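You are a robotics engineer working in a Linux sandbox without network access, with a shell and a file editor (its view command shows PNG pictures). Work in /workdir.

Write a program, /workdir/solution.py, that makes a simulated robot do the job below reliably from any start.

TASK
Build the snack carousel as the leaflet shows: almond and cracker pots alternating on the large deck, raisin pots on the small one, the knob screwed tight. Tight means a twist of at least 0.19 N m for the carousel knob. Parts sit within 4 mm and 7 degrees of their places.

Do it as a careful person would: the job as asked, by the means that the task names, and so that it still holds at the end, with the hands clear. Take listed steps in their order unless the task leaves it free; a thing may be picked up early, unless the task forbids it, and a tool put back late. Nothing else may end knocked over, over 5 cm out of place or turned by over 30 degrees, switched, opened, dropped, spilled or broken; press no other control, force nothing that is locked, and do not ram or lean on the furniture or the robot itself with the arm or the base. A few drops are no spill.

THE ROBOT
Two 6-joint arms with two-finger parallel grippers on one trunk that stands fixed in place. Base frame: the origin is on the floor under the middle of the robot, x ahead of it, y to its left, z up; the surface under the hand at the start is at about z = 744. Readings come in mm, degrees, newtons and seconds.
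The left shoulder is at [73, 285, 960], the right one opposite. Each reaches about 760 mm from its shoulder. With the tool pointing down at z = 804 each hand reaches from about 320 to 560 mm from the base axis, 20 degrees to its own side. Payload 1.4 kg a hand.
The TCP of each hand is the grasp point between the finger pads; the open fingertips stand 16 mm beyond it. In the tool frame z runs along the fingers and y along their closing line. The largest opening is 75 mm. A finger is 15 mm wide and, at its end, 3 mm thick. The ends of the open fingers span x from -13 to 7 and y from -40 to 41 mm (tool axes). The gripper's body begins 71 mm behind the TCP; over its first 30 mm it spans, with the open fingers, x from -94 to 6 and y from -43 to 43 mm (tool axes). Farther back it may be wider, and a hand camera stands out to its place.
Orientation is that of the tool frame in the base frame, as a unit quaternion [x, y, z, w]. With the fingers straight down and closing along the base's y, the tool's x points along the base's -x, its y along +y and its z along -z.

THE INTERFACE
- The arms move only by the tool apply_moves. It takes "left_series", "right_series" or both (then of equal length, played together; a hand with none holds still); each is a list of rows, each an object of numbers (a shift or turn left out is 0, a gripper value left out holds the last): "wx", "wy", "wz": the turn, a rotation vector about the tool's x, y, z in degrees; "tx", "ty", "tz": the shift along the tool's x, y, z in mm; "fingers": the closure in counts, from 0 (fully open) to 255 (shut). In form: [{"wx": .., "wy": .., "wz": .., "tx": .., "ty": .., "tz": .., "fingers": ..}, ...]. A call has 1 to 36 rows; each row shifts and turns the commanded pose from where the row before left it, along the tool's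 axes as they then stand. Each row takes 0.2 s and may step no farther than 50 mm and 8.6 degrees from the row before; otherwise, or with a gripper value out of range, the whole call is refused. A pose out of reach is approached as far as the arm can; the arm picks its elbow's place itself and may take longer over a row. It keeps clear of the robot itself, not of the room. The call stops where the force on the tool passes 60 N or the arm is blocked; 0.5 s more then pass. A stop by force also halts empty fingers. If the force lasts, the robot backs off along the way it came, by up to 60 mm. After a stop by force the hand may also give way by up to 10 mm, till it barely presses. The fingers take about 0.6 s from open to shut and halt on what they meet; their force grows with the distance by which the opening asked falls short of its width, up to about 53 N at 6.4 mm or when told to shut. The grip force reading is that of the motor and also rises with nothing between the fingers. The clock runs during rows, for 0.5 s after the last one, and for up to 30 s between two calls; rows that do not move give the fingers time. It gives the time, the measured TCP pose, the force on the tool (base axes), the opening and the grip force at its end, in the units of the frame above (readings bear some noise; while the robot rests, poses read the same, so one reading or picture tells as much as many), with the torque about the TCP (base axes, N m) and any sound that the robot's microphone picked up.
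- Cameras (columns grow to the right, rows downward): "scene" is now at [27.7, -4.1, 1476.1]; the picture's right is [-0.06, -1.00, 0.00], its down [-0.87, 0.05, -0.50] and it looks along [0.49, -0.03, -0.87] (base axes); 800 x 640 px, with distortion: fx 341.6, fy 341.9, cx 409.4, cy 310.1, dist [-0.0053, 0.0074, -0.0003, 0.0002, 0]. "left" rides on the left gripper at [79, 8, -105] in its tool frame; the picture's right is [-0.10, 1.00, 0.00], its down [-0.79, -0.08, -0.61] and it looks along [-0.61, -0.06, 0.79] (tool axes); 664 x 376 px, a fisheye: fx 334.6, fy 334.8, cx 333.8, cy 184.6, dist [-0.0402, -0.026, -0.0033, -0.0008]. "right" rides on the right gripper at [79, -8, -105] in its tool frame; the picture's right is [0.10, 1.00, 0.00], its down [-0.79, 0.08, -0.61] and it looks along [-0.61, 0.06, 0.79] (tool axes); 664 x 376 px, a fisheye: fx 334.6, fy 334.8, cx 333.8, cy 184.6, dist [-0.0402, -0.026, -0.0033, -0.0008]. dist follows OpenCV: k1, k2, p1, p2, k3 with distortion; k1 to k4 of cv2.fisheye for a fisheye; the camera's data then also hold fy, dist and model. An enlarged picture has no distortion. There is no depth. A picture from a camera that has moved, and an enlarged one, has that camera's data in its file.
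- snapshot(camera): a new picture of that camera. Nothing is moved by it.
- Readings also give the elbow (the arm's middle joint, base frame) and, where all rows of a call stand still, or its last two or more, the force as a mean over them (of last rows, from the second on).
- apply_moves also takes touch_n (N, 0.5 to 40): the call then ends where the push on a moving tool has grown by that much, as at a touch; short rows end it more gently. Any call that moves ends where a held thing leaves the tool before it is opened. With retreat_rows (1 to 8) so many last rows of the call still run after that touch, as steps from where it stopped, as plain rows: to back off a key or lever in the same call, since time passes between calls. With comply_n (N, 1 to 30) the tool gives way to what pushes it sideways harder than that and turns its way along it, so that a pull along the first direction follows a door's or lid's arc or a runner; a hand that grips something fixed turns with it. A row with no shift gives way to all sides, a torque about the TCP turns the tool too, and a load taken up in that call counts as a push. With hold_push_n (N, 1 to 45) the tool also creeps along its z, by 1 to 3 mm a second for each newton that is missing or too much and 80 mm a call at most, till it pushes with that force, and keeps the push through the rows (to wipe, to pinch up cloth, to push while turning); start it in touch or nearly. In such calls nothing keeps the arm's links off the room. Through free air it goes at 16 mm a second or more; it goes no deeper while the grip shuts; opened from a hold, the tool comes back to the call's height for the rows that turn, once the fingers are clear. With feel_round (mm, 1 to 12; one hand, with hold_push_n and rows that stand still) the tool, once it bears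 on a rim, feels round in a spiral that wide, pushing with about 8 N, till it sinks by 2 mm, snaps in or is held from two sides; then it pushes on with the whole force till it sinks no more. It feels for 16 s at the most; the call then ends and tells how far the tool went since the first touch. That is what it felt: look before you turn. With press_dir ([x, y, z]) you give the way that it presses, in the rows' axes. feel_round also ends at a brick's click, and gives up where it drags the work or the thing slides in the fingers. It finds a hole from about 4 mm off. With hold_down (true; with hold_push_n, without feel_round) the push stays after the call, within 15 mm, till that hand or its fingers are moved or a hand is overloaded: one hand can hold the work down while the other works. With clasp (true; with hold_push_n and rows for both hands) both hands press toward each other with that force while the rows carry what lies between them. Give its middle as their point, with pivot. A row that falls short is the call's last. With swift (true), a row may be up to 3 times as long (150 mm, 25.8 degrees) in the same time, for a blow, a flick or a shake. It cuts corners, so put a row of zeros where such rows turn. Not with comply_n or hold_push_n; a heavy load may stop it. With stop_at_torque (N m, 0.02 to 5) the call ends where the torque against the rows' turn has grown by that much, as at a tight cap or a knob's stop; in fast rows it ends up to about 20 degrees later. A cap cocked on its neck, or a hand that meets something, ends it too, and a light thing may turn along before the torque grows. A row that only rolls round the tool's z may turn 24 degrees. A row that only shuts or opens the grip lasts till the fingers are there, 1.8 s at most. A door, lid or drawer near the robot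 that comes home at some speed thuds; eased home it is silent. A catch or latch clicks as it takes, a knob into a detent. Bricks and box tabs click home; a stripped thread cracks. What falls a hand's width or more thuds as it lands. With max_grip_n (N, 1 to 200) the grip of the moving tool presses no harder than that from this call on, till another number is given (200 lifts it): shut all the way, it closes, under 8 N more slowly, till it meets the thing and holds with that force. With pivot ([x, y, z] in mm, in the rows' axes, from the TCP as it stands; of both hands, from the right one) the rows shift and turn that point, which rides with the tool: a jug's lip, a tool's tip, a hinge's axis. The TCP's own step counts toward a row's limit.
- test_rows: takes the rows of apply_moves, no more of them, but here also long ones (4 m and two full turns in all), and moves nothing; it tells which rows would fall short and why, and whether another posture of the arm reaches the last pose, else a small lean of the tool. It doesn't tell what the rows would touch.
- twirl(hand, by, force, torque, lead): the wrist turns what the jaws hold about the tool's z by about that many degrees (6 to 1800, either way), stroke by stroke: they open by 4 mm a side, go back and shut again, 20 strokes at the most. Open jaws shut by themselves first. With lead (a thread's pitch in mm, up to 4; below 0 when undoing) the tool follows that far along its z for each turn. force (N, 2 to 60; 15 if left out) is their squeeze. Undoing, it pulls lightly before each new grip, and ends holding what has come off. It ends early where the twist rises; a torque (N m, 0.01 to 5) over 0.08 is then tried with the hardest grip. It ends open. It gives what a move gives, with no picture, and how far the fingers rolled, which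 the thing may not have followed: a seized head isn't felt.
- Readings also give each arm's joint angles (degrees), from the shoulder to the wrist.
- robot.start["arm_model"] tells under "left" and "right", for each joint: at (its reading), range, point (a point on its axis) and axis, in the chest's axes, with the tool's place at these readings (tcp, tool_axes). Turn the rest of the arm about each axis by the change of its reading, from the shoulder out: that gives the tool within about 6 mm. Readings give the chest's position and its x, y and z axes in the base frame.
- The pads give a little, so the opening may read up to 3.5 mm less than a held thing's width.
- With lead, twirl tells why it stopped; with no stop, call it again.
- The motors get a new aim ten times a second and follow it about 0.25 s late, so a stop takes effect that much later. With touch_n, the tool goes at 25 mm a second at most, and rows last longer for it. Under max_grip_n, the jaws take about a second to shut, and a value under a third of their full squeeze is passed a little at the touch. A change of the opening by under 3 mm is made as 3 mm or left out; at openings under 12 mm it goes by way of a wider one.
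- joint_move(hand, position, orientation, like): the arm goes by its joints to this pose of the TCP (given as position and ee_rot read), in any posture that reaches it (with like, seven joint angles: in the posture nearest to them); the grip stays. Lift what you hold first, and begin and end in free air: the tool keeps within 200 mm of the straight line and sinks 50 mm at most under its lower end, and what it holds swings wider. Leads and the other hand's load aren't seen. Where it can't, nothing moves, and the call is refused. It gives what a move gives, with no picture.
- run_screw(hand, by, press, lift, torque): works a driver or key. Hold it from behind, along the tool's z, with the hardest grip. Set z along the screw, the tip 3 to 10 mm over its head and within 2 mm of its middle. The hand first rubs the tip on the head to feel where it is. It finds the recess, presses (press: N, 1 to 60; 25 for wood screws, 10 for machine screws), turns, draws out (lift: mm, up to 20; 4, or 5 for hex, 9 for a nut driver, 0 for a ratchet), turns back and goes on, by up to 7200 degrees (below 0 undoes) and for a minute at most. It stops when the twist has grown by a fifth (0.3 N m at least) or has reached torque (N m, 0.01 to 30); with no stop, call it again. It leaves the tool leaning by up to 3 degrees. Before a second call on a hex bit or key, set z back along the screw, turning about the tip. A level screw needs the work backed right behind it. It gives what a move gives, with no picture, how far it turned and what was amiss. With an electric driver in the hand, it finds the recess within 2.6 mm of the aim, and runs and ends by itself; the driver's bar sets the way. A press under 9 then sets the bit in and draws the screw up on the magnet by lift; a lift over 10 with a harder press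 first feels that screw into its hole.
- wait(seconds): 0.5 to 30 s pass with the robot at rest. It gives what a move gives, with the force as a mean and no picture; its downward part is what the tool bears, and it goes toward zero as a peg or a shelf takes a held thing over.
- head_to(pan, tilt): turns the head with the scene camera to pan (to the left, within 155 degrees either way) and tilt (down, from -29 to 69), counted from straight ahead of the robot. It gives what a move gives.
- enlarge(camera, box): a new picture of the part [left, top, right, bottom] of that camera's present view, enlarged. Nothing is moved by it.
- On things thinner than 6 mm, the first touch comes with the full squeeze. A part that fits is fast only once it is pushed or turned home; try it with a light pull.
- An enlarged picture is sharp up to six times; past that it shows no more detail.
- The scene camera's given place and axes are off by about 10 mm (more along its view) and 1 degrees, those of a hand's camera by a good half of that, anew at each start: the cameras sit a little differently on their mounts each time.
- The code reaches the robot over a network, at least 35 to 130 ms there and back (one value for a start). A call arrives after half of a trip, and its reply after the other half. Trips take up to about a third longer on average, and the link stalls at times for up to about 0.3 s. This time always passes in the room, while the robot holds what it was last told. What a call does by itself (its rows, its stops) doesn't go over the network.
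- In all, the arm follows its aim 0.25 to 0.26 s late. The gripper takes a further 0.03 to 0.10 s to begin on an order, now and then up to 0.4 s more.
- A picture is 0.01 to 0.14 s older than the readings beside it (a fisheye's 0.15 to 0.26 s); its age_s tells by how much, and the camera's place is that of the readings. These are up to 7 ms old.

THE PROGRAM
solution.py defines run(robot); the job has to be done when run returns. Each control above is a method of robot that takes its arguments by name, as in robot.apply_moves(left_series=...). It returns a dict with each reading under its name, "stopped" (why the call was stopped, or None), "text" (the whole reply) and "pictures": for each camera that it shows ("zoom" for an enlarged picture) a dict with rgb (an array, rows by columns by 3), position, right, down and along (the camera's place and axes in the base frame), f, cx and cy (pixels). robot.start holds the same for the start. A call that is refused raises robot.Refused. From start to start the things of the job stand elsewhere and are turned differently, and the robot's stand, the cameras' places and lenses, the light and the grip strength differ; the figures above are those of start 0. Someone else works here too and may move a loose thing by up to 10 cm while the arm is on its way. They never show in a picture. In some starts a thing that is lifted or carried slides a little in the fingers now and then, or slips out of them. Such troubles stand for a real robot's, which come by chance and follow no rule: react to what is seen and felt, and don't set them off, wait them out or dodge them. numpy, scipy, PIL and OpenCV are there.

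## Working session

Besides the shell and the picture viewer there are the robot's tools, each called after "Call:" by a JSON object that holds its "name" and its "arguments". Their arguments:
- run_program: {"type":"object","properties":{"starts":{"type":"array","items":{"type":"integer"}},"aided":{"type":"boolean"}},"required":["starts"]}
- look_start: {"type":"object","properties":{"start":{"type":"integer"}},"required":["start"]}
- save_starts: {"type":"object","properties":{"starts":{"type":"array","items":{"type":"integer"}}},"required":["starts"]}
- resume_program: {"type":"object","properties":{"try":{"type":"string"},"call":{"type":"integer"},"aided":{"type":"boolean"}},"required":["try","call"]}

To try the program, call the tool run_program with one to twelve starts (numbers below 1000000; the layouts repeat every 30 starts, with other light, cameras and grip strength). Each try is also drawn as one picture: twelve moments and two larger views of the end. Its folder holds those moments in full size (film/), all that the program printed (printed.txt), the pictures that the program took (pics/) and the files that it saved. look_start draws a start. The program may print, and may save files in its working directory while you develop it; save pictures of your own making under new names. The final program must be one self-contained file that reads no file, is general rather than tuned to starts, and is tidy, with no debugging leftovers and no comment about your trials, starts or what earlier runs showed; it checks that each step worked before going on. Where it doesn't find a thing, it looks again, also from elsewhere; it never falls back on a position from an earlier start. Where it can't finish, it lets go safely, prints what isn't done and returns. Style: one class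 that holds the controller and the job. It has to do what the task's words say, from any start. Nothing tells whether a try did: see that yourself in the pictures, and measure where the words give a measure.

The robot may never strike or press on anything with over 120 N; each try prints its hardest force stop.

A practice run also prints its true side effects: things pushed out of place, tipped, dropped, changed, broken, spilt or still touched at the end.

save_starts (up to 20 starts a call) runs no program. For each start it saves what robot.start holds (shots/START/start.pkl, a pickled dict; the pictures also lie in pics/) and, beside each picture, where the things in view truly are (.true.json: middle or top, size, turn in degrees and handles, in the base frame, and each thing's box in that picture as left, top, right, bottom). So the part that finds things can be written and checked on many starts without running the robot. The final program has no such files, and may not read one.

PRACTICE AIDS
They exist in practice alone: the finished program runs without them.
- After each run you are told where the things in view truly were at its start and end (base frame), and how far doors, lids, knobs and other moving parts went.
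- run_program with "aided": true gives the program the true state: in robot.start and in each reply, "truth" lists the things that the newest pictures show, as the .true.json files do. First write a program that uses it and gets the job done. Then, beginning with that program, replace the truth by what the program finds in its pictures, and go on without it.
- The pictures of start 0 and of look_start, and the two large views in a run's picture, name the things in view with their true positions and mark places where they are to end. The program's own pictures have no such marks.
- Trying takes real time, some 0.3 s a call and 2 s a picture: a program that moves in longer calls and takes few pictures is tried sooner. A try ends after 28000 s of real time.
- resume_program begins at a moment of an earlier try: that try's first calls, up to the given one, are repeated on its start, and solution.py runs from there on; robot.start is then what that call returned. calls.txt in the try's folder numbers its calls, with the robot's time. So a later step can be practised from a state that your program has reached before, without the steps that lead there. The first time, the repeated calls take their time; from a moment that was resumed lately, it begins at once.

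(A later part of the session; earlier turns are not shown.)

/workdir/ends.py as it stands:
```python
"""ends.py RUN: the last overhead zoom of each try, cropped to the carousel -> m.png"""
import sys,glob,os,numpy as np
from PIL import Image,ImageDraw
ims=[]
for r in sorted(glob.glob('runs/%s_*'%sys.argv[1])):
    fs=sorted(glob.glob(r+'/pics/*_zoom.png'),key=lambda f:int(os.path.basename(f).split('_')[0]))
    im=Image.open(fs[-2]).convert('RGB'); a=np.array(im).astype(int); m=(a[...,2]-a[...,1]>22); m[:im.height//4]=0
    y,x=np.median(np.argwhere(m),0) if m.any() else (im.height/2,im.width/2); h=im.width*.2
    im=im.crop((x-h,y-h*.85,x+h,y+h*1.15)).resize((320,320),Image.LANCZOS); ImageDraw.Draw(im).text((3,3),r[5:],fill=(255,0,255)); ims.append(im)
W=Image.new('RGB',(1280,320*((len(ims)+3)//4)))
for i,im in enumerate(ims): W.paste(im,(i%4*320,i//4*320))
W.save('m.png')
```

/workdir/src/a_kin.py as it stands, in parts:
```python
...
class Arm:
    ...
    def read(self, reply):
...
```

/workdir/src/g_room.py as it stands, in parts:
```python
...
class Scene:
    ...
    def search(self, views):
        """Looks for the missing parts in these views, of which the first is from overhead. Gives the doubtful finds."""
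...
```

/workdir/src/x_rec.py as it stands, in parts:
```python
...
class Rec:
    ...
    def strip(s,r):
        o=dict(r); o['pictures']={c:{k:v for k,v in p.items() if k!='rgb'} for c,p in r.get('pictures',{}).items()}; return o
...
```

View /workdir/m.png

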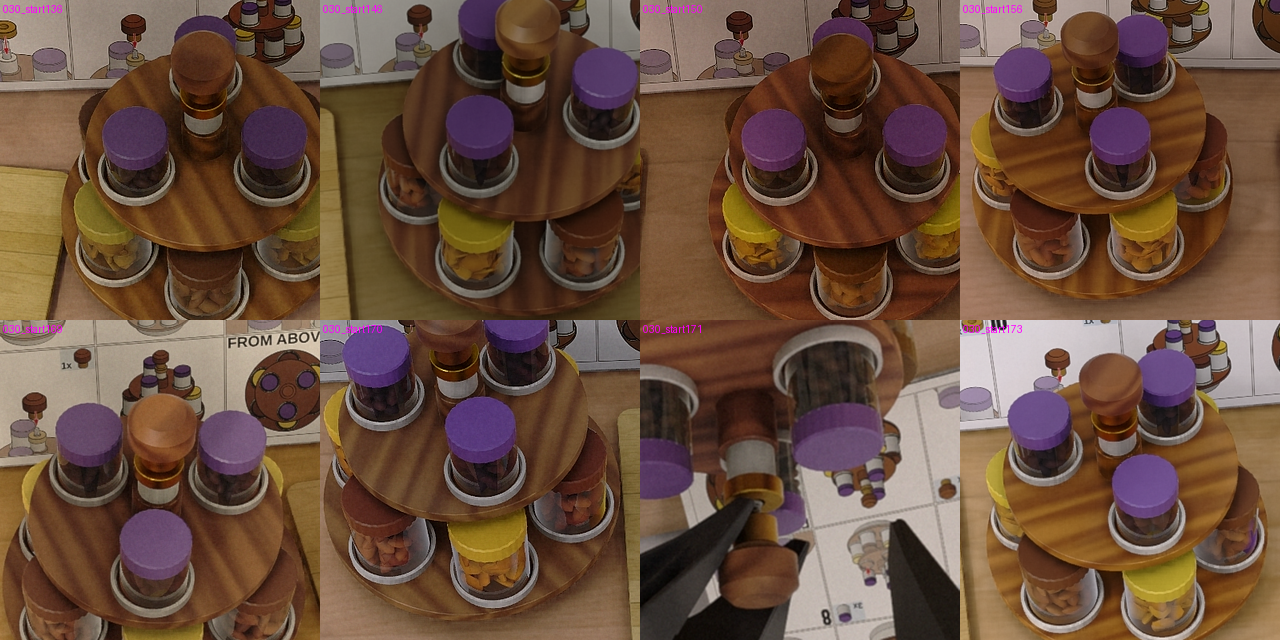

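Call:
{"name": "run_program", "arguments": {"starts": [70,160,163,164,155,142,199,201]}}

```text
start 70: the program ran to its end; ended at 1517 s after 842 calls; force stops 0; side effects: none; picture: runs/033_start70/film.png
truly, at the start (base frame, mm): thrust bearing middle [507.0, -177.0, 750.0], turned -40.0 degrees; large deck middle [559.0, 173.0, 762.0], turned 176.0 degrees; almond pot middle [667.0, -141.0, 769.0], turned -49.0 degrees; cracker pot middle [564.0, -395.0, 773.0], turned 36.0 degrees; almond pot middle [657.0, -418.0, 773.0], turned 120.0 degrees; cracker pot middle [657.0, -344.0, 773.0], turned 80.0 degrees; almond pot middle [482.0, -98.0, 764.0], turned -12.0 degrees; cracker pot middle [588.0, -194.0, 773.0], turned -160.0 degrees; long spacer middle [500.0, -384.0, 763.0], turned 156.0 degrees; small deck middle [600.0, 453.0, 761.0], turned -154.0 degrees; raisin pot middle [698.0, -554.0, 757.0], turned -50.0 degrees; raisin pot middle [574.0, -296.0, 766.0], turned 156.0 degrees; raisin pot middle [440.0, -457.0, 754.0], turned -90.0 degrees; short spacer middle [520.0, -318.0, 753.0], turned -65.0 degrees; brass collar middle [484.0, -511.0, 747.0], turned 170.0 degrees; carousel knob middle [547.0, -497.0, 763.0], turned 68.0 degrees
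truly, at the end (base frame, mm): large deck middle [589.0, -21.0, 786.0], turned -113.0 degrees; almond pot middle [582.0, 45.0, 804.0], turned -124.0 degrees; almond pot middle [537.0, -61.0, 804.0], turned 161.0 degrees; cracker pot middle [528.0, 6.0, 804.0], turned 88.0 degrees; cracker pot middle [597.0, -87.0, 804.0], turned -52.0 degrees; small deck middle [590.0, -22.0, 859.0], turned -118.0 degrees; raisin pot middle [631.0, 5.0, 873.0], turned -11.0 degrees; raisin pot middle [592.0, -69.0, 873.0], turned -177.0 degrees; raisin pot middle [548.0, 1.0, 873.0], turned -10.0 degrees; short spacer middle [590.0, -22.0, 884.0], turned -16.0 degrees; brass collar middle [589.0, -21.0, 897.0], turned 152.0 degrees; carousel knob middle [589.0, -22.0, 923.0], turned -100.0 degrees
8083254848276934
The carousel is built; its knob has held 1.00 N m.
                                                                                                                                                                                                                                                                                                                                                                                                                                                                                                                                                                                                                                                                                                                                                                                                                                                                                                                                                                                                                                                                                                                                                                                                                                                                                                                                                                                                                                                                                                                                                                                               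                                                                                                                                                                                                                                                                                                                                                                                                                                                                                                                                                                                                                                                                                                                                                                                                                                                                                                 
END t 1516.9 real 3100 cpu 127

start 160: the program ran to its end; ended at 1569 s after 818 calls; force stops 0; side effects: none; picture: runs/033_start160/film.png
truly, at the start (base frame, mm): thrust bearing middle [507.0, -177.0, 750.0], turned -40.0 degrees; large deck middle [559.0, 173.0, 762.0], turned 176.0 degrees; almond pot middle [666.0, -123.0, 764.0], turned -52.0 degrees; cracker pot middle [564.0, -395.0, 773.0], turned 36.0 degrees; almond pot middle [657.0, -419.0, 773.0], turned 120.0 degrees; cracker pot middle [657.0, -344.0, 773.0], turned 80.0 degrees; almond pot middle [482.0, -99.0, 764.0], turned -12.0 degrees; cracker pot middle [587.0, -194.0, 773.0], turned -160.0 degrees; long spacer middle [500.0, -384.0, 763.0], turned 156.0 degrees; small deck middle [600.0, 453.0, 761.0], turned -154.0 degrees; raisin pot middle [698.0, -555.0, 757.0], turned -50.0 degrees; raisin pot middle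 [574.0, -296.0, 766.0], turned 156.0 degrees; raisin pot middle [445.0, -457.0, 754.0], turned -90.0 degrees; short spacer middle [520.0, -318.0, 753.0], turned -65.0 degrees; brass collar middle [484.0, -511.0, 747.0], turned 170.0 degrees; carousel knob middle [547.0, -497.0, 763.0], turned 68.0 degrees
truly, at the end (base frame, mm): large deck middle [598.0, -14.0, 786.0], turned 163.0 degrees; cracker pot middle [644.0, -62.0, 804.0], turned -164.0 degrees; almond pot middle [552.0, 34.0, 804.0], turned 86.0 degrees; cracker pot middle [617.0, 49.0, 804.0], turned 15.0 degrees; almond pot middle [578.0, -78.0, 804.0], turned -147.0 degrees; cracker pot middle [533.0, -29.0, 804.0], turned -132.0 degrees; small deck middle [598.0, -13.0, 859.0], turned 176.0 degrees; raisin pot middle [637.0, -41.0, 873.0], turned -155.0 degrees; raisin pot middle [554.0, -35.0, 873.0], turned 109.0 degrees; raisin pot middle [601.0, 34.0, 873.0], turned -169.0 degrees; short spacer middle [598.0, -14.0, 884.0], turned -106.0 degrees; brass collar middle [598.0, -14.0, 897.0], turned 73.0 degrees; carousel knob middle [597.0, -14.0, 923.0], turned -175.0 degrees
7835207493829204
The carousel is built; its knob has held 1.00 N m.
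                                                                                                                                                                                                                                                                                                                                                                                                                                                                                                                                                                                                                                                                                                                                                                                                                                                                                                                                                                                                                                                                                                                                                                                                                                                                                                                                                                                                                                                                                                                                                                                                                                                                                                                                                                                                                                                                                                                                                                                                                                                                                                                                                                                                                                                                                                                                                                                                                                                                                                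
END t 1568.6 real 3347 cpu 175

start 163: the program ran to its end; ended at 1590 s after 812 calls; force stops 0; side effects: none; picture: runs/033_start163/film.png
truly, at the start (base frame, mm): thrust bearing middle [416.0, -134.0, 753.0], turned -91.0 degrees; large deck middle [517.0, 299.0, 766.0], turned -80.0 degrees; almond pot middle [577.0, -74.0, 773.0], turned 85.0 degrees; cracker pot middle [595.0, -224.0, 778.0], turned -175.0 degrees; almond pot middle [501.0, -380.0, 778.0], turned 49.0 degrees; cracker pot middle [589.0, -304.0, 778.0], turned -92.0 degrees; almond pot middle [489.0, -216.0, 778.0], turned -121.0 degrees; cracker pot middle [488.0, -127.0, 778.0], turned 92.0 degrees; long spacer middle [636.0, -189.0, 749.0], turned 90.0 degrees; small deck middle [461.0, 499.0, 763.0], turned 2.0 degrees; raisin pot middle [443.0, -542.0, 758.0], turned 177.0 degrees; raisin pot middle [488.0, -296.0, 771.0], turned -81.0 degrees; raisin pot middle [337.0, -216.0, 758.0], turned 91.0 degrees; short spacer middle [391.0, -298.0, 756.0], turned -63.0 degrees; brass collar middle [403.0, -432.0, 752.0], turned 152.0 degrees; carousel knob middle [540.0, -486.0, 768.0], turned -35.0 degrees
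truly, at the end (base frame, mm): large deck middle [517.0, 31.0, 792.0], turned -32.0 degrees; almond pot middle [554.0, 92.0, 812.0], turned -96.0 degrees; cracker pot middle [484.0, 94.0, 812.0], turned 129.0 degrees; almond pot middle [444.0, 34.0, 812.0], turned -119.0 degrees; cracker pot middle [477.0, -30.0, 812.0], turned -40.0 degrees; almond pot middle [550.0, -32.0, 812.0], turned -121.0 degrees; small deck middle [518.0, 30.0, 871.0], turned -36.0 degrees; raisin pot middle [496.0, 76.0, 885.0], turned 19.0 degrees; raisin pot middle [487.0, -11.0, 885.0], turned 25.0 degrees; raisin pot middle [569.0, 26.0, 885.0], turned 58.0 degrees; short spacer middle [518.0, 30.0, 898.0], turned 35.0 degrees; brass collar middle [518.0, 31.0, 912.0], turned -108.0 degrees; carousel knob middle [518.0, 30.0, 939.0], turned -19.0 degrees
0.4 0.2] gap 3.2
The carousel is built; its knob has held 1.00 N m.
                                                                                                                                                                                                                                                                                                                                                                                                                                                                                                                                                                                                                                                                                                                                                                                                                                                                                                                                                                                                                                                                                                                                                                                                                                                                                                                                                                                                                                                                                                                                        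                                                                                                                                                                                                                                                                                                                                                                                                                                                                                                                                                                                                                                                                                                                                                                                                                                                                                                                                                        
END t 1589.4 real 3250 cpu 228

start 164: the program ran to its end; ended at 1719 s after 846 calls; force stops 0; side effects: none; picture: runs/033_start164/film.png
truly, at the start (base frame, mm): thrust bearing middle [370.0, -71.0, 760.0], turned 41.0 degrees; large deck middle [399.0, 263.0, 776.0], turned -1.0 degrees; almond pot middle [376.0, -327.0, 787.0], turned -14.0 degrees; cracker pot middle [574.0, -197.0, 784.0], turned 173.0 degrees; almond pot middle [550.0, -374.0, 787.0], turned -88.0 degrees; cracker pot middle [510.0, -57.0, 779.0], turned 3.0 degrees; almond pot middle [412.0, -180.0, 787.0], turned 68.0 degrees; cracker pot middle [551.0, -276.0, 787.0], turned -10.0 degrees; long spacer middle [569.0, -141.0, 769.0], turned 123.0 degrees; small deck middle [522.0, 521.0, 774.0], turned -170.0 degrees; raisin pot middle [537.0, -454.0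, 781.0], turned 161.0 degrees; raisin pot middle [455.0, -276.0, 781.0], turned -79.0 degrees; raisin pot middle [397.0, -511.0, 769.0], turned -174.0 degrees; short spacer middle [445.0, -103.0, 767.0], turned -94.0 degrees; brass collar middle [340.0, -391.0, 758.0], turned 123.0 degrees; carousel knob middle [422.0, -407.0, 778.0], turned -96.0 degrees
truly, at the end (base frame, mm): large deck middle [471.0, 51.0, 801.0], turned -131.0 degrees; cracker pot middle [407.0, 30.0, 820.0], turned -172.0 degrees; almond pot middle [458.0, -16.0, 820.0], turned -32.0 degrees; cracker pot middle [485.0, 117.0, 820.0], turned 51.0 degrees; almond pot middle [420.0, 96.0, 820.0], turned -63.0 degrees; cracker pot middle [522.0, 7.0, 820.0], turned -50.0 degrees; small deck middle [471.0, 51.0, 876.0], turned 172.0 degrees; raisin pot middle [426.0, 33.0, 889.0], turned 173.0 degrees; raisin pot middle [510.0, 22.0, 889.0], turned -57.0 degrees; raisin pot middle [478.0, 100.0, 889.0], turned 170.0 degrees; short spacer middle [471.0, 51.0, 901.0], turned 155.0 degrees; brass collar middle [471.0, 51.0, 914.0], turned 147.0 degrees; carousel knob middle [470.0, 51.0, 941.0], turned -131.0 degrees
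7065551058455269
The carousel is built; its knob has held 1.00 N m.
                                                                                                                                                                                                                                                                                                                                                                                                                                                                                                                                                                                                                                                                                                                                                                                                                                                                                                                                                                                                                                                                                                                                                                                                                                                                                                                                                                                                                                                                                                                                                                                                                                                                                                                                                                                                                                                                                                                                                                                                                                                                                                                                                                                                                                                                                                                                                                                                                            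                                                                    
END t 1718.5 real 3642 cpu 277

start 155: the program ran to its end; ended at 1850 s after 910 calls; force stops 0; side effects: none; picture: runs/033_start155/film.png
truly, at the start (base frame, mm): thrust bearing middle [346.0, -147.0, 751.0], turned 12.0 degrees; large deck middle [470.0, 222.0, 765.0], turned -89.0 degrees; almond pot middle [508.0, -178.0, 776.0], turned -7.0 degrees; cracker pot middle [499.0, -257.0, 776.0], turned 33.0 degrees; almond pot middle [301.0, -251.0, 772.0], turned 16.0 degrees; cracker pot middle [538.0, -367.0, 772.0], turned -104.0 degrees; almond pot middle [425.0, -249.0, 776.0], turned -127.0 degrees; cracker pot middle [434.0, -170.0, 776.0], turned -167.0 degrees; long spacer middle [492.0, -113.0, 747.0], turned -21.0 degrees; small deck middle [433.0, 466.0, 763.0], turned -99.0 degrees; raisin pot middle [482.0, -514.0, 768.0], turned -139.0 degrees; raisin pot middle [458.0, -337.0, 768.0], turned -36.0 degrees; raisin pot middle [418.0, -438.0, 768.0], turned 141.0 degrees; short spacer middle [415.0, -100.0, 745.0], turned 175.0 degrees; brass collar middle [293.0, -408.0, 747.0], turned -97.0 degrees; carousel knob middle [332.0, -565.0, 756.0], turned 137.0 degrees
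truly, at the end (base frame, mm): large deck middle [471.0, 3.0, 790.0], turned -131.0 degrees; almond pot middle [405.0, -21.0, 809.0], turned -56.0 degrees; cracker pot middle [538.0, 27.0, 810.0], turned 29.0 degrees; almond pot middle [526.0, -43.0, 810.0], turned 168.0 degrees; cracker pot middle [458.0, -68.0, 810.0], turned 5.0 degrees; almond pot middle [484.0, 73.0, 810.0], turned -85.0 degrees; cracker pot middle [417.0, 48.0, 809.0], turned -71.0 degrees; small deck middle [471.0, 3.0, 868.0], turned 21.0 degrees; raisin pot middle [421.0, 11.0, 882.0], turned 18.0 degrees; raisin pot middle [502.0, 44.0, 882.0], turned -94.0 degrees; raisin pot middle [489.0, -43.0, 882.0], turned -103.0 degrees; short spacer middle [471.0, 2.0, 895.0], turned -179.0 degrees; brass collar middle [470.0, 2.0, 909.0], turned 147.0 degrees; carousel knob middle [471.0, 2.0, 936.0], turned -109.0 degrees
7323367633967526
The carousel is built; its knob has held 1.00 N m.
                                                                                                                                                                                                                                                                                                                                                                                                                                                                                                                                                                                                                                                                                                                                                                                                                                                                                                                                                                                                                                                                                                                                                                                                                                                                                                                                                                                                                                                                             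                                                                                                                                                                                                                                                                                                                                                                                                                                                                                                                                                                                                                                                                                                                                                                                                                                                                                                                                                                                                                   
END t 1849.3 real 3697 cpu 293

start 142: the program ran to its end; ended at 1711 s after 929 calls; force stops 0; side effects: none; picture: runs/033_start142/film.png
truly, at the start (base frame, mm): thrust bearing middle [409.0, -111.0, 753.0], turned -91.0 degrees; large deck middle [479.0, 276.0, 767.0], turned 167.0 degrees; almond pot middle [581.0, -101.0, 778.0], turned 51.0 degrees; cracker pot middle [485.0, -53.0, 775.0], turned -87.0 degrees; almond pot middle [657.0, -442.0, 762.0], turned -91.0 degrees; cracker pot middle [564.0, -275.0, 778.0], turned 81.0 degrees; almond pot middle [598.0, -211.0, 778.0], turned 7.0 degrees; cracker pot middle [485.0, -122.0, 778.0], turned -157.0 degrees; long spacer middle [600.0, -42.0, 758.0], turned 14.0 degrees; small deck middle [416.0, 523.0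, 765.0], turned 128.0 degrees; raisin pot middle [523.0, -420.0, 771.0], turned 1.0 degrees; raisin pot middle [459.0, -252.0, 771.0], turned -13.0 degrees; raisin pot middle [480.0, -482.0, 771.0], turned -101.0 degrees; short spacer middle [400.0, -35.0, 746.0], turned 117.0 degrees; brass collar middle [454.0, -393.0, 752.0], turned 26.0 degrees; carousel knob middle [392.0, -397.0, 768.0], turned 0.0 degrees
truly, at the end (base frame, mm): large deck middle [515.0, 52.0, 793.0], turned -80.0 degrees; cracker pot middle [540.0, 121.0, 814.0], turned -62.0 degrees; almond pot middle [490.0, -18.0, 814.0], turned 25.0 degrees; cracker pot middle [442.0, 40.0, 814.0], turned 122.0 degrees; almond pot middle [468.0, 109.0, 814.0], turned 120.0 degrees; cracker pot middle [562.0, -4.0, 814.0], turned -152.0 degrees; small deck middle [515.0, 51.0, 874.0], turned 37.0 degrees; raisin pot middle [548.0, 9.0, 889.0], turned 72.0 degrees; raisin pot middle [536.0, 99.0, 889.0], turned -64.0 degrees; raisin pot middle [462.0, 45.0, 889.0], turned 8.0 degrees; short spacer middle [515.0, 51.0, 902.0], turned 67.0 degrees; brass collar middle [515.0, 51.0, 917.0], turned 62.0 degrees; carousel knob middle [515.0, 52.0, 945.0], turned 179.0 degrees
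7118055156007967
The carousel is built; its knob has held 1.00 N m.
                                                                                                                                                                                                                                                                                                                                                                                                                                                                                                                                                                                                                                                                                                                                                                                                                                                                                                                                                                                                                                                                                                                                                                                                                                                                                                                                                                                                                                                                                                                                                                                                                                                                                                                                                                                                                                                                                                                                                                                                                                                                                                                                                                                                                                                                                                                                                                                                                            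                                                                    
END t 1710.6 real 3441 cpu 214

start 199: the program ran to its end; ended at 1576 s after 799 calls; force stops 0; side effects: none; picture: runs/033_start199/film.png
truly, at the start (base frame, mm): thrust bearing middle [387.0, -204.0, 751.0], turned -80.0 degrees; large deck middle [352.0, 250.0, 765.0], turned -93.0 degrees; almond pot middle [497.0, -280.0, 777.0], turned -10.0 degrees; cracker pot middle [579.0, -255.0, 777.0], turned 20.0 degrees; almond pot middle [581.0, -425.0, 777.0], turned 130.0 degrees; cracker pot middle [591.0, -323.0, 777.0], turned 36.0 degrees; almond pot middle [336.0, -390.0, 760.0], turned -85.0 degrees; cracker pot middle [463.0, -191.0, 777.0], turned -150.0 degrees; long spacer middle [401.0, -287.0, 766.0], turned -80.0 degrees; small deck middle [421.0, 462.0, 763.0], turned -30.0 degrees; raisin pot middle [622.0, -514.0, 769.0], turned -107.0 degrees; raisin pot middle [491.0, -356.0, 769.0], turned -70.0 degrees; raisin pot middle [455.0, -491.0, 769.0], turned -171.0 degrees; short spacer middle [515.0, -151.0, 754.0], turned 135.0 degrees; brass collar middle [475.0, -427.0, 750.0], turned 31.0 degrees; carousel knob middle [554.0, -491.0, 766.0], turned 56.0 degrees
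truly, at the end (base frame, mm): large deck middle [444.0, -14.0, 792.0], turned 75.0 degrees; almond pot middle [515.0, -33.0, 812.0], turned 30.0 degrees; cracker pot middle [373.0, 6.0, 812.0], turned 169.0 degrees; almond pot middle [425.0, 58.0, 812.0], turned 86.0 degrees; cracker pot middle [462.0, -87.0, 812.0], turned 51.0 degrees; almond pot middle [391.0, -66.0, 812.0], turned -131.0 degrees; cracker pot middle [497.0, 38.0, 812.0], turned 84.0 degrees; small deck middle [444.0, -15.0, 873.0], turned 9.0 degrees; raisin pot middle [394.0, 3.0, 888.0], turned -91.0 degrees; raisin pot middle [484.0, 18.0, 888.0], turned -154.0 degrees; raisin pot middle [453.0, -67.0, 888.0], turned -77.0 degrees; short spacer middle [444.0, -15.0, 901.0], turned 164.0 degrees; brass collar middle [444.0, -15.0, 916.0], turned 119.0 degrees; carousel knob middle [444.0, -15.0, 944.0], turned 121.0 degrees
7091406553213019
The carousel is built; its knob has held 1.00 N m.
                                                                                                                                                                                                                                                                                                                                                                                                                                                                                                                                                                                                                                                                                                                                                                                                                                                                                                                                                                                                                                                                                                                                                                                                                                                                                                                                                                                                                                                                         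                                                                                                                                                                                                                                                                                                                                                                                                                                                                                                                                                                                                                                                                                                                                                                                                                                                                                                                                                                                                                       
END t 1575.7 real 3427 cpu 230

start 201: the program ran to its end; ended at 1666 s after 797 calls; force stops 0; side effects: none; picture: runs/033_start201/film.png
truly, at the start (base frame, mm): thrust bearing middle [346.0, -172.0, 762.0], turned -108.0 degrees; large deck middle [438.0, 205.0, 775.0], turned -20.0 degrees; almond pot middle [562.0, -208.0, 783.0], turned -176.0 degrees; cracker pot middle [513.0, -136.0, 777.0], turned -87.0 degrees; almond pot middle [293.0, -292.0, 781.0], turned -108.0 degrees; cracker pot middle [540.0, -334.0, 781.0], turned 116.0 degrees; almond pot middle [454.0, -297.0, 785.0], turned -158.0 degrees; cracker pot middle [421.0, -183.0, 785.0], turned 167.0 degrees; long spacer middle [539.0, -256.0, 767.0], turned -122.0 degrees; small deck middle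 [525.0, 452.0, 773.0], turned -86.0 degrees; raisin pot middle [441.0, -519.0, 779.0], turned -36.0 degrees; raisin pot middle [401.0, -394.0, 779.0], turned -17.0 degrees; raisin pot middle [369.0, -509.0, 779.0], turned -28.0 degrees; short spacer middle [391.0, -324.0, 765.0], turned 179.0 degrees; brass collar middle [324.0, -441.0, 761.0], turned 84.0 degrees; carousel knob middle [487.0, -432.0, 776.0], turned 174.0 degrees
truly, at the end (base frame, mm): large deck middle [460.0, -20.0, 799.0], turned -132.0 degrees; almond pot middle [447.0, -86.0, 817.0], turned 179.0 degrees; cracker pot middle [475.0, 45.0, 817.0], turned 119.0 degrees; cracker pot middle [395.0, -42.0, 817.0], turned 158.0 degrees; almond pot middle [411.0, 25.0, 817.0], turned 133.0 degrees; cracker pot middle [511.0, -66.0, 817.0], turned 89.0 degrees; small deck middle [459.0, -21.0, 873.0], turned -65.0 degrees; raisin pot middle [463.0, 28.0, 886.0], turned 54.0 degrees; raisin pot middle [498.0, -48.0, 886.0], turned -148.0 degrees; raisin pot middle [415.0, -42.0, 886.0], turned 40.0 degrees; short spacer middle [459.0, -21.0, 898.0], turned 171.0 degrees; brass collar middle [459.0, -21.0, 911.0], turned -52.0 degrees; carousel knob middle [460.0, -20.0, 937.0], turned -128.0 degrees
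0.2 0.4] gap 2.3
The carousel is built; its knob has held 1.00 N m.
                                                                                                                                                                                                                                                                                                                                                                                                                                                                                                                                                                                                                                                                                                                                                                                                                                                                                                                                                                                                                                                                                                                                                                                                                                                                                                                                                                                                                                                                                                                                                                                                                                                                                                                                                                                                                                                                                                                                                                                                                                                                                                                                                                                                                                                                                                                                                                                                                            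                                                                    
END t 1665.6 real 3475 cpu 285
```

```bash
cd /workdir; python3 - <<'E'
import re,glob,numpy as np
for f in sorted(glob.glob('runs/033_*/printed.txt')):
    t=open(f).read(); print('==',f[5:17],re.findall(r'strokes (\w+) (\S+) (\d+)',t), 'free %.0f'%np.mean([float(m.split()[2]) for m in re.findall(r'stroke gap [4-9]\S+ turned \S+ \[[^\]]*\] \[([^\]]*)\]',t)]))
    for l in t.split('\n'):
        if re.search('Trouble|Traceback|crack|thud|sound',l): print(l[:130])
        if 'wrench' in l: print(' '.join(l.replace('. ',' ').split())[:150])
    print('  dz',' '.join(m.split()[2] for m in re.findall(r'press \d+ \S+ \[([^\]]*)\]',t)))
    print('  ',[l.strip()[:50] for l in t.split('\n') if l.strip()][-5:-2])
E
python3 ends.py 033
```

```text
== 033_start142 [('left', '135.0', '45')] free 3
  find cracker pot 0.97/0* 0.97/0* 0.89/0*
  find cracker pot 1.18/0* 1.14/0* 1.14/19*
supports large  0.76 small  0.60 raisin 0.84 raisin 0.77 raisin 0.78 cracke 0.79 cracke 0.86 cracke 0.87 almond 0.70 almond 0.79 b
 plan right cracker pot [482. -61. 777.] tilt 20 lean -30 hold 0 cost 7.4 take 2.1 stops 1 (array([ 410., -160.,  781.]), array([0
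   see 129 + cracker pot 0.85/0.98 [ 1.7 -0.1  0.2] 
   see 138 + cracker pot 0.76/0.19 [-0.  -0.5 -0.6] 
   see 151 + cracker pot 0.83/0.97 [-0.2 -1.   0.4] 
 plan right cracker pot [ 482. -130.  781.] tilt 0 lean 0 hold 0 cost 2.3 take 1.7 stops 0 seat
   see 216 + cracker pot 0.84/1.00 [ 0.4  0.9 -1.1] 
   see 239 + cracker pot 0.84/0.94 [ 0.5 -1.2 -0.3] 
Trouble (pot): something is not where it was
   see 252 + almond pot 0.75/0.72 [-0.4  1.8 -0.2] low 0.11 cracker pot
   see 255 + almond pot 0.23/0.07 [-0.  -0.2 -0.2] low 0.02 cracker pot
   see 258 + almond pot 0.74/0.55 [ 0.  -0.3  0.5] low 0.07 cracker pot
   see 261 + almond pot 0.80/0.58 [ 0.1 -0.6 -0.3] low 0.04 cracker pot
   see 275 + cracker pot 0.75/0.27 [ 0.   0.1 -0. ] 
 plan right cracker pot [ 409. -162.  781.] tilt 0 lean 0 hold 0 cost 2.2 take 1.7 stops 0 seat
   see 296 + cracker pot 0.88/1.00 [ 0.9 -1.2 -0.1] 
   see 308 + cracker pot 0.87/0.94 [-0.3  0.3 -0.7] 
   see 311 + cracker pot 0.75/0.94 [-0.3 -0.6 -0.1] low 0.17 cracker pot
   see 321 + cracker pot 0.91/0.94 [ 1.  -1.5 -0.2] 
   lost cracker pot [ 562.4 -283.1  781.3]
Trouble (pot): something is not where it was
  find cracker pot 1.14/0*
   see 362 + cracker pot 0.85/0.37 [-0.3  0.7  0.3] 
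 plan right cracker pot [ 505. -358.  781.] tilt 0 lean 0 hold 0 cost 2.7 take 2.2 stops 0 seat
   see 382 + cracker pot 0.86/1.00 [-0.6 -0.2 -0. ] 
   see 394 + cracker pot 0.87/0.94 [-0.4  0.3 -0.6] 
   see 397 + cracker pot 0.82/0.94 [-0.7 -0.7 -0.3] 
   see 408 + cracker pot 0.90/0.94 [ 1.3 -1.8 -0.5] 
   see 444 + cracker pot 0.71/0.62 [ 0.4 -0.2  0.4] 
wrench 8 [16 28 31 27 33 27 37 36.] [ 2.5 2.6 1 -0.4 -0.5 2 ]
wrench 24 [33 35 31 28 21 36 39 34 27 38 39 45 43 38 36 39 34 40 45 51.] [ 4.6 6.6 -6.4 0.2 0.9 3.4]
  dz 1.3 1. 0.4 0.6 0.2 0.3 0.4 0.2 0.2 -0.1 -0.1 -1.9 -1.9 -1.9 -2.3 -6.4
   ['knob 924 0.84 [7.2 3.  0.4] gap 3.6', 'turned by 8 0.4541607269458427 0.7702276939327993', 'turned by 8 0.4836407145211602 0.7118055156007967']
== 033_start155 [('right', '142.5', '40')] free 3
  find cracker pot 0.96/0* 0.72/0 0.95/0* 0.57/0
  find cracker pot 1.15/0* 1.06/17* 1.16/0*
supports large  0.84 small  0.73 raisin 0.91 raisin 0.88 raisin 0.85 cracke 0.92 cracke 0.87 cracke 0.89 almond 0.85 almond 0.86 a
   see 135 + cracker pot 0.40/0.06 [0.6 0.3 0.3] 
   see 151 + cracker pot 0.84/0.45 [ 0.2 -0.6  0.3] 
Trouble (large deck): stopped in row 9 (right hand): the held thing left the tool; the commanded pose is now the measured one
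   see 166 + cracker pot 0.83/0.70 [-0.7  0.3 -0.1] 
   see 169 + cracker pot 0.87/1.00 [ 0.2 -0.  -0.3] 
   see 172 + cracker pot 0.84/1.00 [-0.3  0.2 -0.1] 
   see 175 + cracker pot 0.78/0.62 [ 0.9 -0.2  0.2] 
   see 178 + cracker pot 0.76/0.74 [-0.4 -0.2 -0.4] 
   see 181 + cracker pot 0.81/0.90 [-0.7  0.2 -0.3] 
 plan right cracker pot [ 431. -162.  780.] tilt 0 lean 0 hold 0 cost 2.1 take 1.7 stops 0 seat
   see 270 + cracker pot 0.84/1.00 [-1.6 -0.4 -0.1] 
   see 294 + cracker pot 0.88/0.94 [-0.3 -0.4 -1.2] 
   see 305 + cracker pot 0.86/0.45 [ 0.5 -0.4 -0.1] 
 plan right cracker pot [ 495. -250.  780.] tilt 0 lean 0 hold 0 cost 2.4 take 2.0 stops 0 seat
   see 323 + cracker pot 0.88/1.00 [0.1 0.2 0.2] 
   see 347 + cracker pot 0.88/0.94 [ 0.1  0.7 -0.4] 
   see 358 + cracker pot 0.89/0.44 [-0.2 -0.1 -0.1] 
 plan right cracker pot [ 534. -359.  776.] tilt 17 lean -25 hold 0 cost 3.7 take 3.0 stops 0 seat
   see 378 + cracker pot 0.83/1.00 [-0.  -0.2  0.3] 
   see 401 + cracker pot 0.89/0.94 [ 0.4 -0.2  0.1] low 0.50 almond pot
Trouble (pot): stopped in row 11 (right hand): the held thing left the tool; the commanded pose is now the measured one
wrench 8 [14 18 22 24 34 28 32 28.] [-2.4 -1.4 -2.2 -0.2 0.2 1.9]
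wrench 25 [24 34 22 26 41 28 17 32 35 36 35 37 43 35 39 53 48 51 38 39 44.] [-4.5 2.4 -8.9 -0.8 1.3 3.4]
  dz -0.8 -0.4 -1.1 -0.9 -1.6 -1.7 -1.6 -1.7 -2.1 -1.8 -2.2 -2.7 -4.1 -4.4 -4.5 -4.4 -8.9
   ['knob 905 0.89 [-1.   3.7  0.3] gap 2.6', 'turned by 62 0.27549313666875863 0.675582569945072', 'turned by 2 0.6129597282764443 0.7323367633967526']
== 033_start160 [('left', '112.5', '70')] free 6
  find cracker pot 0.91/0* 0.92/0* 0.91/0*
  find cracker pot 1.02/0* 1.00/0* 0.98/0*
supports large  0.79 small  0.77 raisin 0.70 raisin 0.81 cracke 0.70 cracke 0.71 cracke 0.59 almond 0.66 almond 0.82 almond 0.69 b
   see 125 + cracker pot 0.58/0.24 [-0.1  0.4  0.9] 
   see 152 + foot 0.00/0.00 [ 0.1  0.5 -0.6] low 0.43 cracker pot
 plan right cracker pot [ 588. -194.  777.] tilt 0 lean -30 hold 0 cost 3.0 take 2.5 stops 0 seat
   see 183 + cracker pot 0.78/0.95 [ 0.7 -1.4 -1.5] 
   see 206 + cracker pot 0.86/0.94 [ 0.7 -0.7  1.6] 
   see 218 + cracker pot 0.77/0.74 [-1.8  0.5  0.5] 
 plan right cracker pot [ 565. -395.  777.] tilt 0 lean -35 hold 0 cost 3.6 take 3.0 stops 0 seat
   see 239 + cracker pot 0.78/0.98 [ 2.2 -1.5 -4.1] 
   see 265 + cracker pot 0.86/0.94 [-0.3 -1.  -1. ] low 0.58 almond pot
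   see 276 + cracker pot 0.58/0.35 [ 0.8 -0.4 -0.1] 
 plan right cracker pot [ 657. -344.  777.] tilt 0 lean -40 hold 0 cost 3.7 take 3.1 stops 0 seat
   see 296 + cracker pot 0.61/0.98 [ 0.7  0.4 -1.2] 
   see 323 + cracker pot 0.83/0.94 [-0.6 -0.9  0.8] 
   see 337 + cracker pot 0.74/0.77 [-0.4 -0.3 -0.5] 
wrench 21 [15 22 17 29 18 13 20 18 23 12 27 29 31 35 38 30 29.] [ -0.4 4.9 -11.3 0.9 1.7 2.1]
  dz -6.3 -6.7 -7.9 -7.4 -7.7 -7.8 -8.1 -8.3 -10. -10.5 -10.7 -11. -11.3
   ['knob 812 0.77 [1.9 4.  0.6] gap 3.8', 'turned by 26 0.32424723373444353 0.707999884503977', 'turned by -34 0.3734638767678078 0.783520749382920']
== 033_start163 [('left', '135.0', '60')] free 1
  find cracker pot 0.95/0* 0.94/0* 0.95/0*
  find cracker pot 1.08/0* 1.11/0* 1.15/0*
supports large  0.84 small  0.74 raisin 0.88 raisin 0.86 cracke 0.88 cracke 0.89 cracke 0.88 almond 0.83 almond 0.85 almond 0.86 b
 plan right cracker pot [ 487. -125.  780.] tilt 0 lean 0 hold 0 cost 2.3 take 1.6 stops 0 seat
   see 213 + cracker pot 0.85/1.00 [ 0.   0.8 -0.2] low 0.50 long spacer
   see 240 + cracker pot 0.89/0.94 [-0.3 -0.  -0.3] 
   see 253 + cracker pot 0.87/0.46 [-0.1  0.   0.1] 
 plan right cracker pot [ 594. -221.  780.] tilt 0 lean -25 hold 0 cost 3.2 take 2.6 stops 0 seat
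   see 275 + cracker pot 0.87/1.00 [-0.1  0.4 -0.3] 
   see 300 + cracker pot 0.87/0.95 [ 0.6 -0.5  0.8] 
   see 313 + cracker pot 0.88/0.44 [ 0.1  0.1 -0.1] 
 plan right cracker pot [ 588. -301.  780.] tilt 0 lean -25 hold 0 cost 3.5 take 2.7 stops 0 seat
   see 332 + cracker pot 0.84/1.00 [ 0.6 -1.  -0.1] low 0.36 long spacer
   see 356 + cracker pot 0.89/0.94 [-1.1 -0.1  0.3] 
wrench 8 [18 28 27 31 32 42 41 48.] [ 1.2 2.7 1.7 -0 -1 1.7]
wrench 18 [32 51 53 59 63 56 70 57 13 13 24 33 39 38.] [ 0.8 0.3 -3.4 -0.2 0.2 1.9]
  dz 1. 0.7 0.4 0.3 0.3 -0.7 -0.4 -0.7 -2. -3.4
   ['wrench 18 [32. 51. 53. 59. 63. 56. 70. 57. 13. 13.', 'stroke gap 3.1 turned 28 [ 0.8  0.3 -3.4 -0.2  0.2', 'knob 807 0.83 [0.1 0.4 0.2] gap 3.2']
== 033_start164 [('left', '150.0', '29')] free 4
  find cracker pot 0.92/0* 0.93/0* 0.69/0 0.51/0 0.53/0
  find cracker pot 1.11/0* 1.03/16* 1.11/0*
supports large  0.74 small  0.62 raisin 0.88 raisin 0.86 cracke 0.88 cracke 0.84 cracke 0.86 almond 0.82 almond 0.84 almond 0.86 b
 plan right cracker pot [510. -55. 769.] tilt 0 lean 0 hold 0 cost 7.0 take 1.6 stops 1 (array([330., -50., 769.]), array([0., 0.,
   see 117 + cracker pot 0.88/1.00 [0.4 1.9 0.1] 
   see 140 + cracker pot 0.86/1.00 [-1.2  1.6  0. ] 
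 plan right cracker pot [329. -49. 769.] tilt 0 lean 0 hold 0 cost 2.1 take 1.6 stops 0 seat
   see 205 + cracker pot 0.86/1.00 [-0.3  0.7  0. ] 
   see 231 + cracker pot 0.88/0.94 [ 0.2 -0.4 -0.4] 
   see 243 + cracker pot 0.90/0.49 [-0.5  0.   0. ] 
 plan right cracker pot [ 552. -275.  778.] tilt 0 lean 0 hold 0 cost 2.8 take 2.3 stops 0 seat
   see 264 + cracker pot 0.86/1.00 [ 0.4 -0.4  0.2] 
   see 291 + cracker pot 0.88/0.94 [ 0.1  0.1 -0.6] 
   see 304 + cracker pot 0.89/0.49 [ 0.2  0.1 -0.1] 
 plan right cracker pot [ 575. -195.  774.] tilt 17 lean -40 hold 0 cost 3.8 take 3.1 stops 0 seat
   see 325 + cracker pot 0.85/1.00 [-0.4  0.  -0.2] 
   see 349 + cracker pot 0.87/0.94 [0.5 0.2 0.3] 
wrench 8 [25 30 31 27 39 36 34 47.] [ 0.2 -0.1 -2.2 -0.2 0.4 2 ]
wrench 23 [42 46 47 51 53 59 56 60 54 58 61 51 76 70 54 66 65 67 57.] [-0.5 5.5 -7.4 0.8 1.2 3.5]
  dz -1.2 -1.4 -1.7 -1.8 -1.8 -2.3 -2.5 -3. -3.2 -3.3 -3.5 -3.7 -4.1 -5.4 -7.4
   ['stroke gap 2.5 turned 38 [-0.5  5.5 -7.4  0.8  1.2', 'knob 841 0.79 [3.4 4.6 0.3] gap 2.6', 'turned by 2 0.658492301896692 0.7065551058455269']
== 033_start199 [('right', '142.5', '45')] free 5
  find cracker pot 0.94/0* 0.93/0* 0.89/0*
  find cracker pot 0.95/0* 1.04/0* 1.07/0*
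supports large  0.85 small  0.78 raisin 0.87 raisin 0.83 raisin 0.87 cracke 0.86 cracke 0.89 cracke 0.87 almond 0.78 bearin 0.88 l
 plan right cracker pot [ 459. -194.  781.] tilt 0 lean 0 hold 0 cost 2.1 take 1.6 stops 0 seat
   see 181 + cracker pot 0.83/1.00 [ 1.1 -0.7 -0.2] 
   see 205 + cracker pot 0.86/0.94 [ 0.5 -0.2  0.2] 
   see 216 + cracker pot 0.63/0.29 [-0.5 -0.1  0.1] 
 plan right cracker pot [ 575. -260.  781.] tilt 0 lean 15 hold 0 cost 2.9 take 2.5 stops 0 seat
   see 235 + cracker pot 0.88/1.00 [-1.6 -1.5  0.8] 
   see 259 + cracker pot 0.86/0.95 [0.8 0.3 0. ] 
   see 271 + cracker pot 0.80/0.70 [-0.7 -0.2 -2. ] 
 plan right cracker pot [ 586. -328.  782.] tilt 0 lean -25 hold 0 cost 3.4 take 2.7 stops 0 seat
   see 290 + cracker pot 0.87/1.00 [ 0.6 -1.2  0.1] 
   see 312 + cracker pot 0.89/0.94 [-0.1 -0.3 -0.5] 
Trouble (collar): the fingers missed the collar
wrench 25 [12 13 15 21 19 25 19 28 29 19 23 28 29 32 23 23 27 33 28 24 28.] [-1.8 1.5 -4.6 -1.3 0.8 2.2]
  dz 0.8 0.8 0.7 0.6 0.7 0.7 0.9 1.1 1.4 0.9 -0.4 -0.4 -0.9 -1.1 -4.6 -4.3 -4.6
   ['knob 793 0.86 [-0.2  3.8  0.7] gap 3.2', 'turned by 14 0.38257042323970475 0.740406042865105', 'turned by 16 0.3620115229410285 0.7091406553213019']
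== 033_start201 [('right', '150.0', '29')] free 4
  find cracker pot 0.98/0* 0.96/0* 0.73/0
  find cracker pot 1.13/0* 1.05/13* 1.09/0*
supports large  0.83 small  0.72 raisin 0.87 raisin 0.82 raisin 0.84 cracke 0.84 cracke 0.83 cracke 0.86 almond 0.85 almond 0.86 b
 plan right cracker pot [ 518. -131.  769.] tilt 0 lean 0 hold 0 cost 6.7 take 1.4 stops 1 (array([ 310., -100.,  769.]), array([0
   see 130 + cracker pot 0.87/1.00 [ 0.7  0.6 -1.5] 
   see 138 + cracker pot 0.00/0.00 [1.  0.1 0.5] 
   see 152 + cracker pot 0.79/1.00 [-1.2  1.   0. ] 
 plan right cracker pot [309. -99. 769.] tilt 0 lean 0 hold 0 cost 2.0 take 1.6 stops 0 seat
   see 227 + cracker pot 0.84/1.00 [-0.8  0.1 -0.1] 
   see 255 + cracker pot 0.89/0.94 [-0.   0.4 -0.3] 
   see 268 + cracker pot 0.88/0.46 [-0.1 -0.3 -0.3] 
 plan right cracker pot [ 426. -179.  778.] tilt 0 lean 0 hold 0 cost 2.1 take 1.7 stops 0 seat
   see 289 + cracker pot 0.88/1.00 [-0.4  0.1  0.1] 
   see 312 + cracker pot 0.87/0.94 [-1.3  1.2 -0.5] 
   see 323 + cracker pot 0.72/0.38 [-0.4 -0.5 -0.9] low 0.39 long spacer
 plan right cracker pot [ 547. -330.  773.] tilt 13 lean -25 hold 0 cost 3.6 take 2.8 stops 0 seat
   see 343 + cracker pot 0.84/1.00 [ 0.6  0.6 -0.3] 
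   see 365 + cracker pot 0.88/0.94 [ 0.2 -1.   0.1] 
wrench 8 [21 24 27 29 41 39 39 37.] [-0.4 0.6 -4.2 -0.3 0.3 2.3]
wrench 18 [31 38 61 81 71 61 49 44 42 42 42 56 62 71.] [-2.2 0.5 -6.3 -1.2 0.6 4.2]
  dz -1.7 -2.2 -2.7 -3.4 -4. -4.2 -4.9 -5.4 -5.9 -6.3
   ['wrench 18 [31. 38. 61. 81. 71. 61. 49. 44. 42. 42.', 'stroke gap 2.0 turned 28 [-2.2  0.5 -6.3 -1.2  0.6', 'knob 792 0.83 [0.2 0.2 0.4] gap 2.3']
== 033_start70/ [('right', '112.5', '70')] free 6
  find cracker pot 0.97/0* 0.95/0* 0.97/0*
  find cracker pot 1.15/0* 1.09/0* 1.10/0*
supports large  0.68 small  0.61 raisin 0.67 raisin 0.69 raisin 0.62 cracke 0.68 cracke 0.65 cracke 0.67 almond 0.69 almond 0.77 a
   see 113 + cracker pot 0.45/0.13 [-0.5  0.9  1.5] 
 plan right cracker pot [ 600. -190.  777.] tilt 0 lean -30 hold 0 cost 3.0 take 2.5 stops 0 seat
   see 167 + cracker pot 0.89/0.92 [-0.6 -0.6 -1.2] 
   see 197 + cracker pot 0.87/0.94 [ 0.5 -0.7  0.8] 
   see 208 + cracker pot 0.77/0.35 [-0.5  0.7  0.3] 
 plan right cracker pot [ 579. -391.  777.] tilt 0 lean -35 hold 0 cost 3.6 take 3.0 stops 0 seat
   see 229 + cracker pot 0.83/0.98 [0.8 0.3 0.8] 
   see 255 + cracker pot 0.86/0.94 [-1.   0.1 -0.5] 
   see 266 + cracker pot 0.69/0.41 [-0.1 -0.  -0.1] 
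 plan right cracker pot [ 672. -339.  777.] tilt 0 lean -40 hold 0 cost 3.7 take 3.1 stops 0 seat
   see 285 + cracker pot 0.77/1.00 [1.8 0.5 0.1] 
   see 313 + cracker pot 0.86/0.94 [-1.1 -1.2 -0. ] 
   see 325 + cracker pot 0.85/0.81 [-0.7  0.2 -0.1] 
Trouble (collar): something is not where it was
wrench 8 [25 21 28 22 17 26 29 28.] [-2.1 0.7 -2.2 -0.4 0 0.8]
wrench 20 [26 21 27 33 31 37 22 37 40 42 42 39 50 48 50 40.] [-2.9 4.8 -4.2 -1.5 0.1 2.5]
  dz 0.9 0.3 -0.5 -0.5 -0.7 -1. -1. -1.9 -3. -3.7 -3.7 -4.2
   ['knob 837 0.81 [-1.5  6.6  0.7] gap 3.6', 'turned by -12 0.4773910864895141 0.854916596700874', 'turned by -12 0.4504635265140121 0.808325484827693']
```

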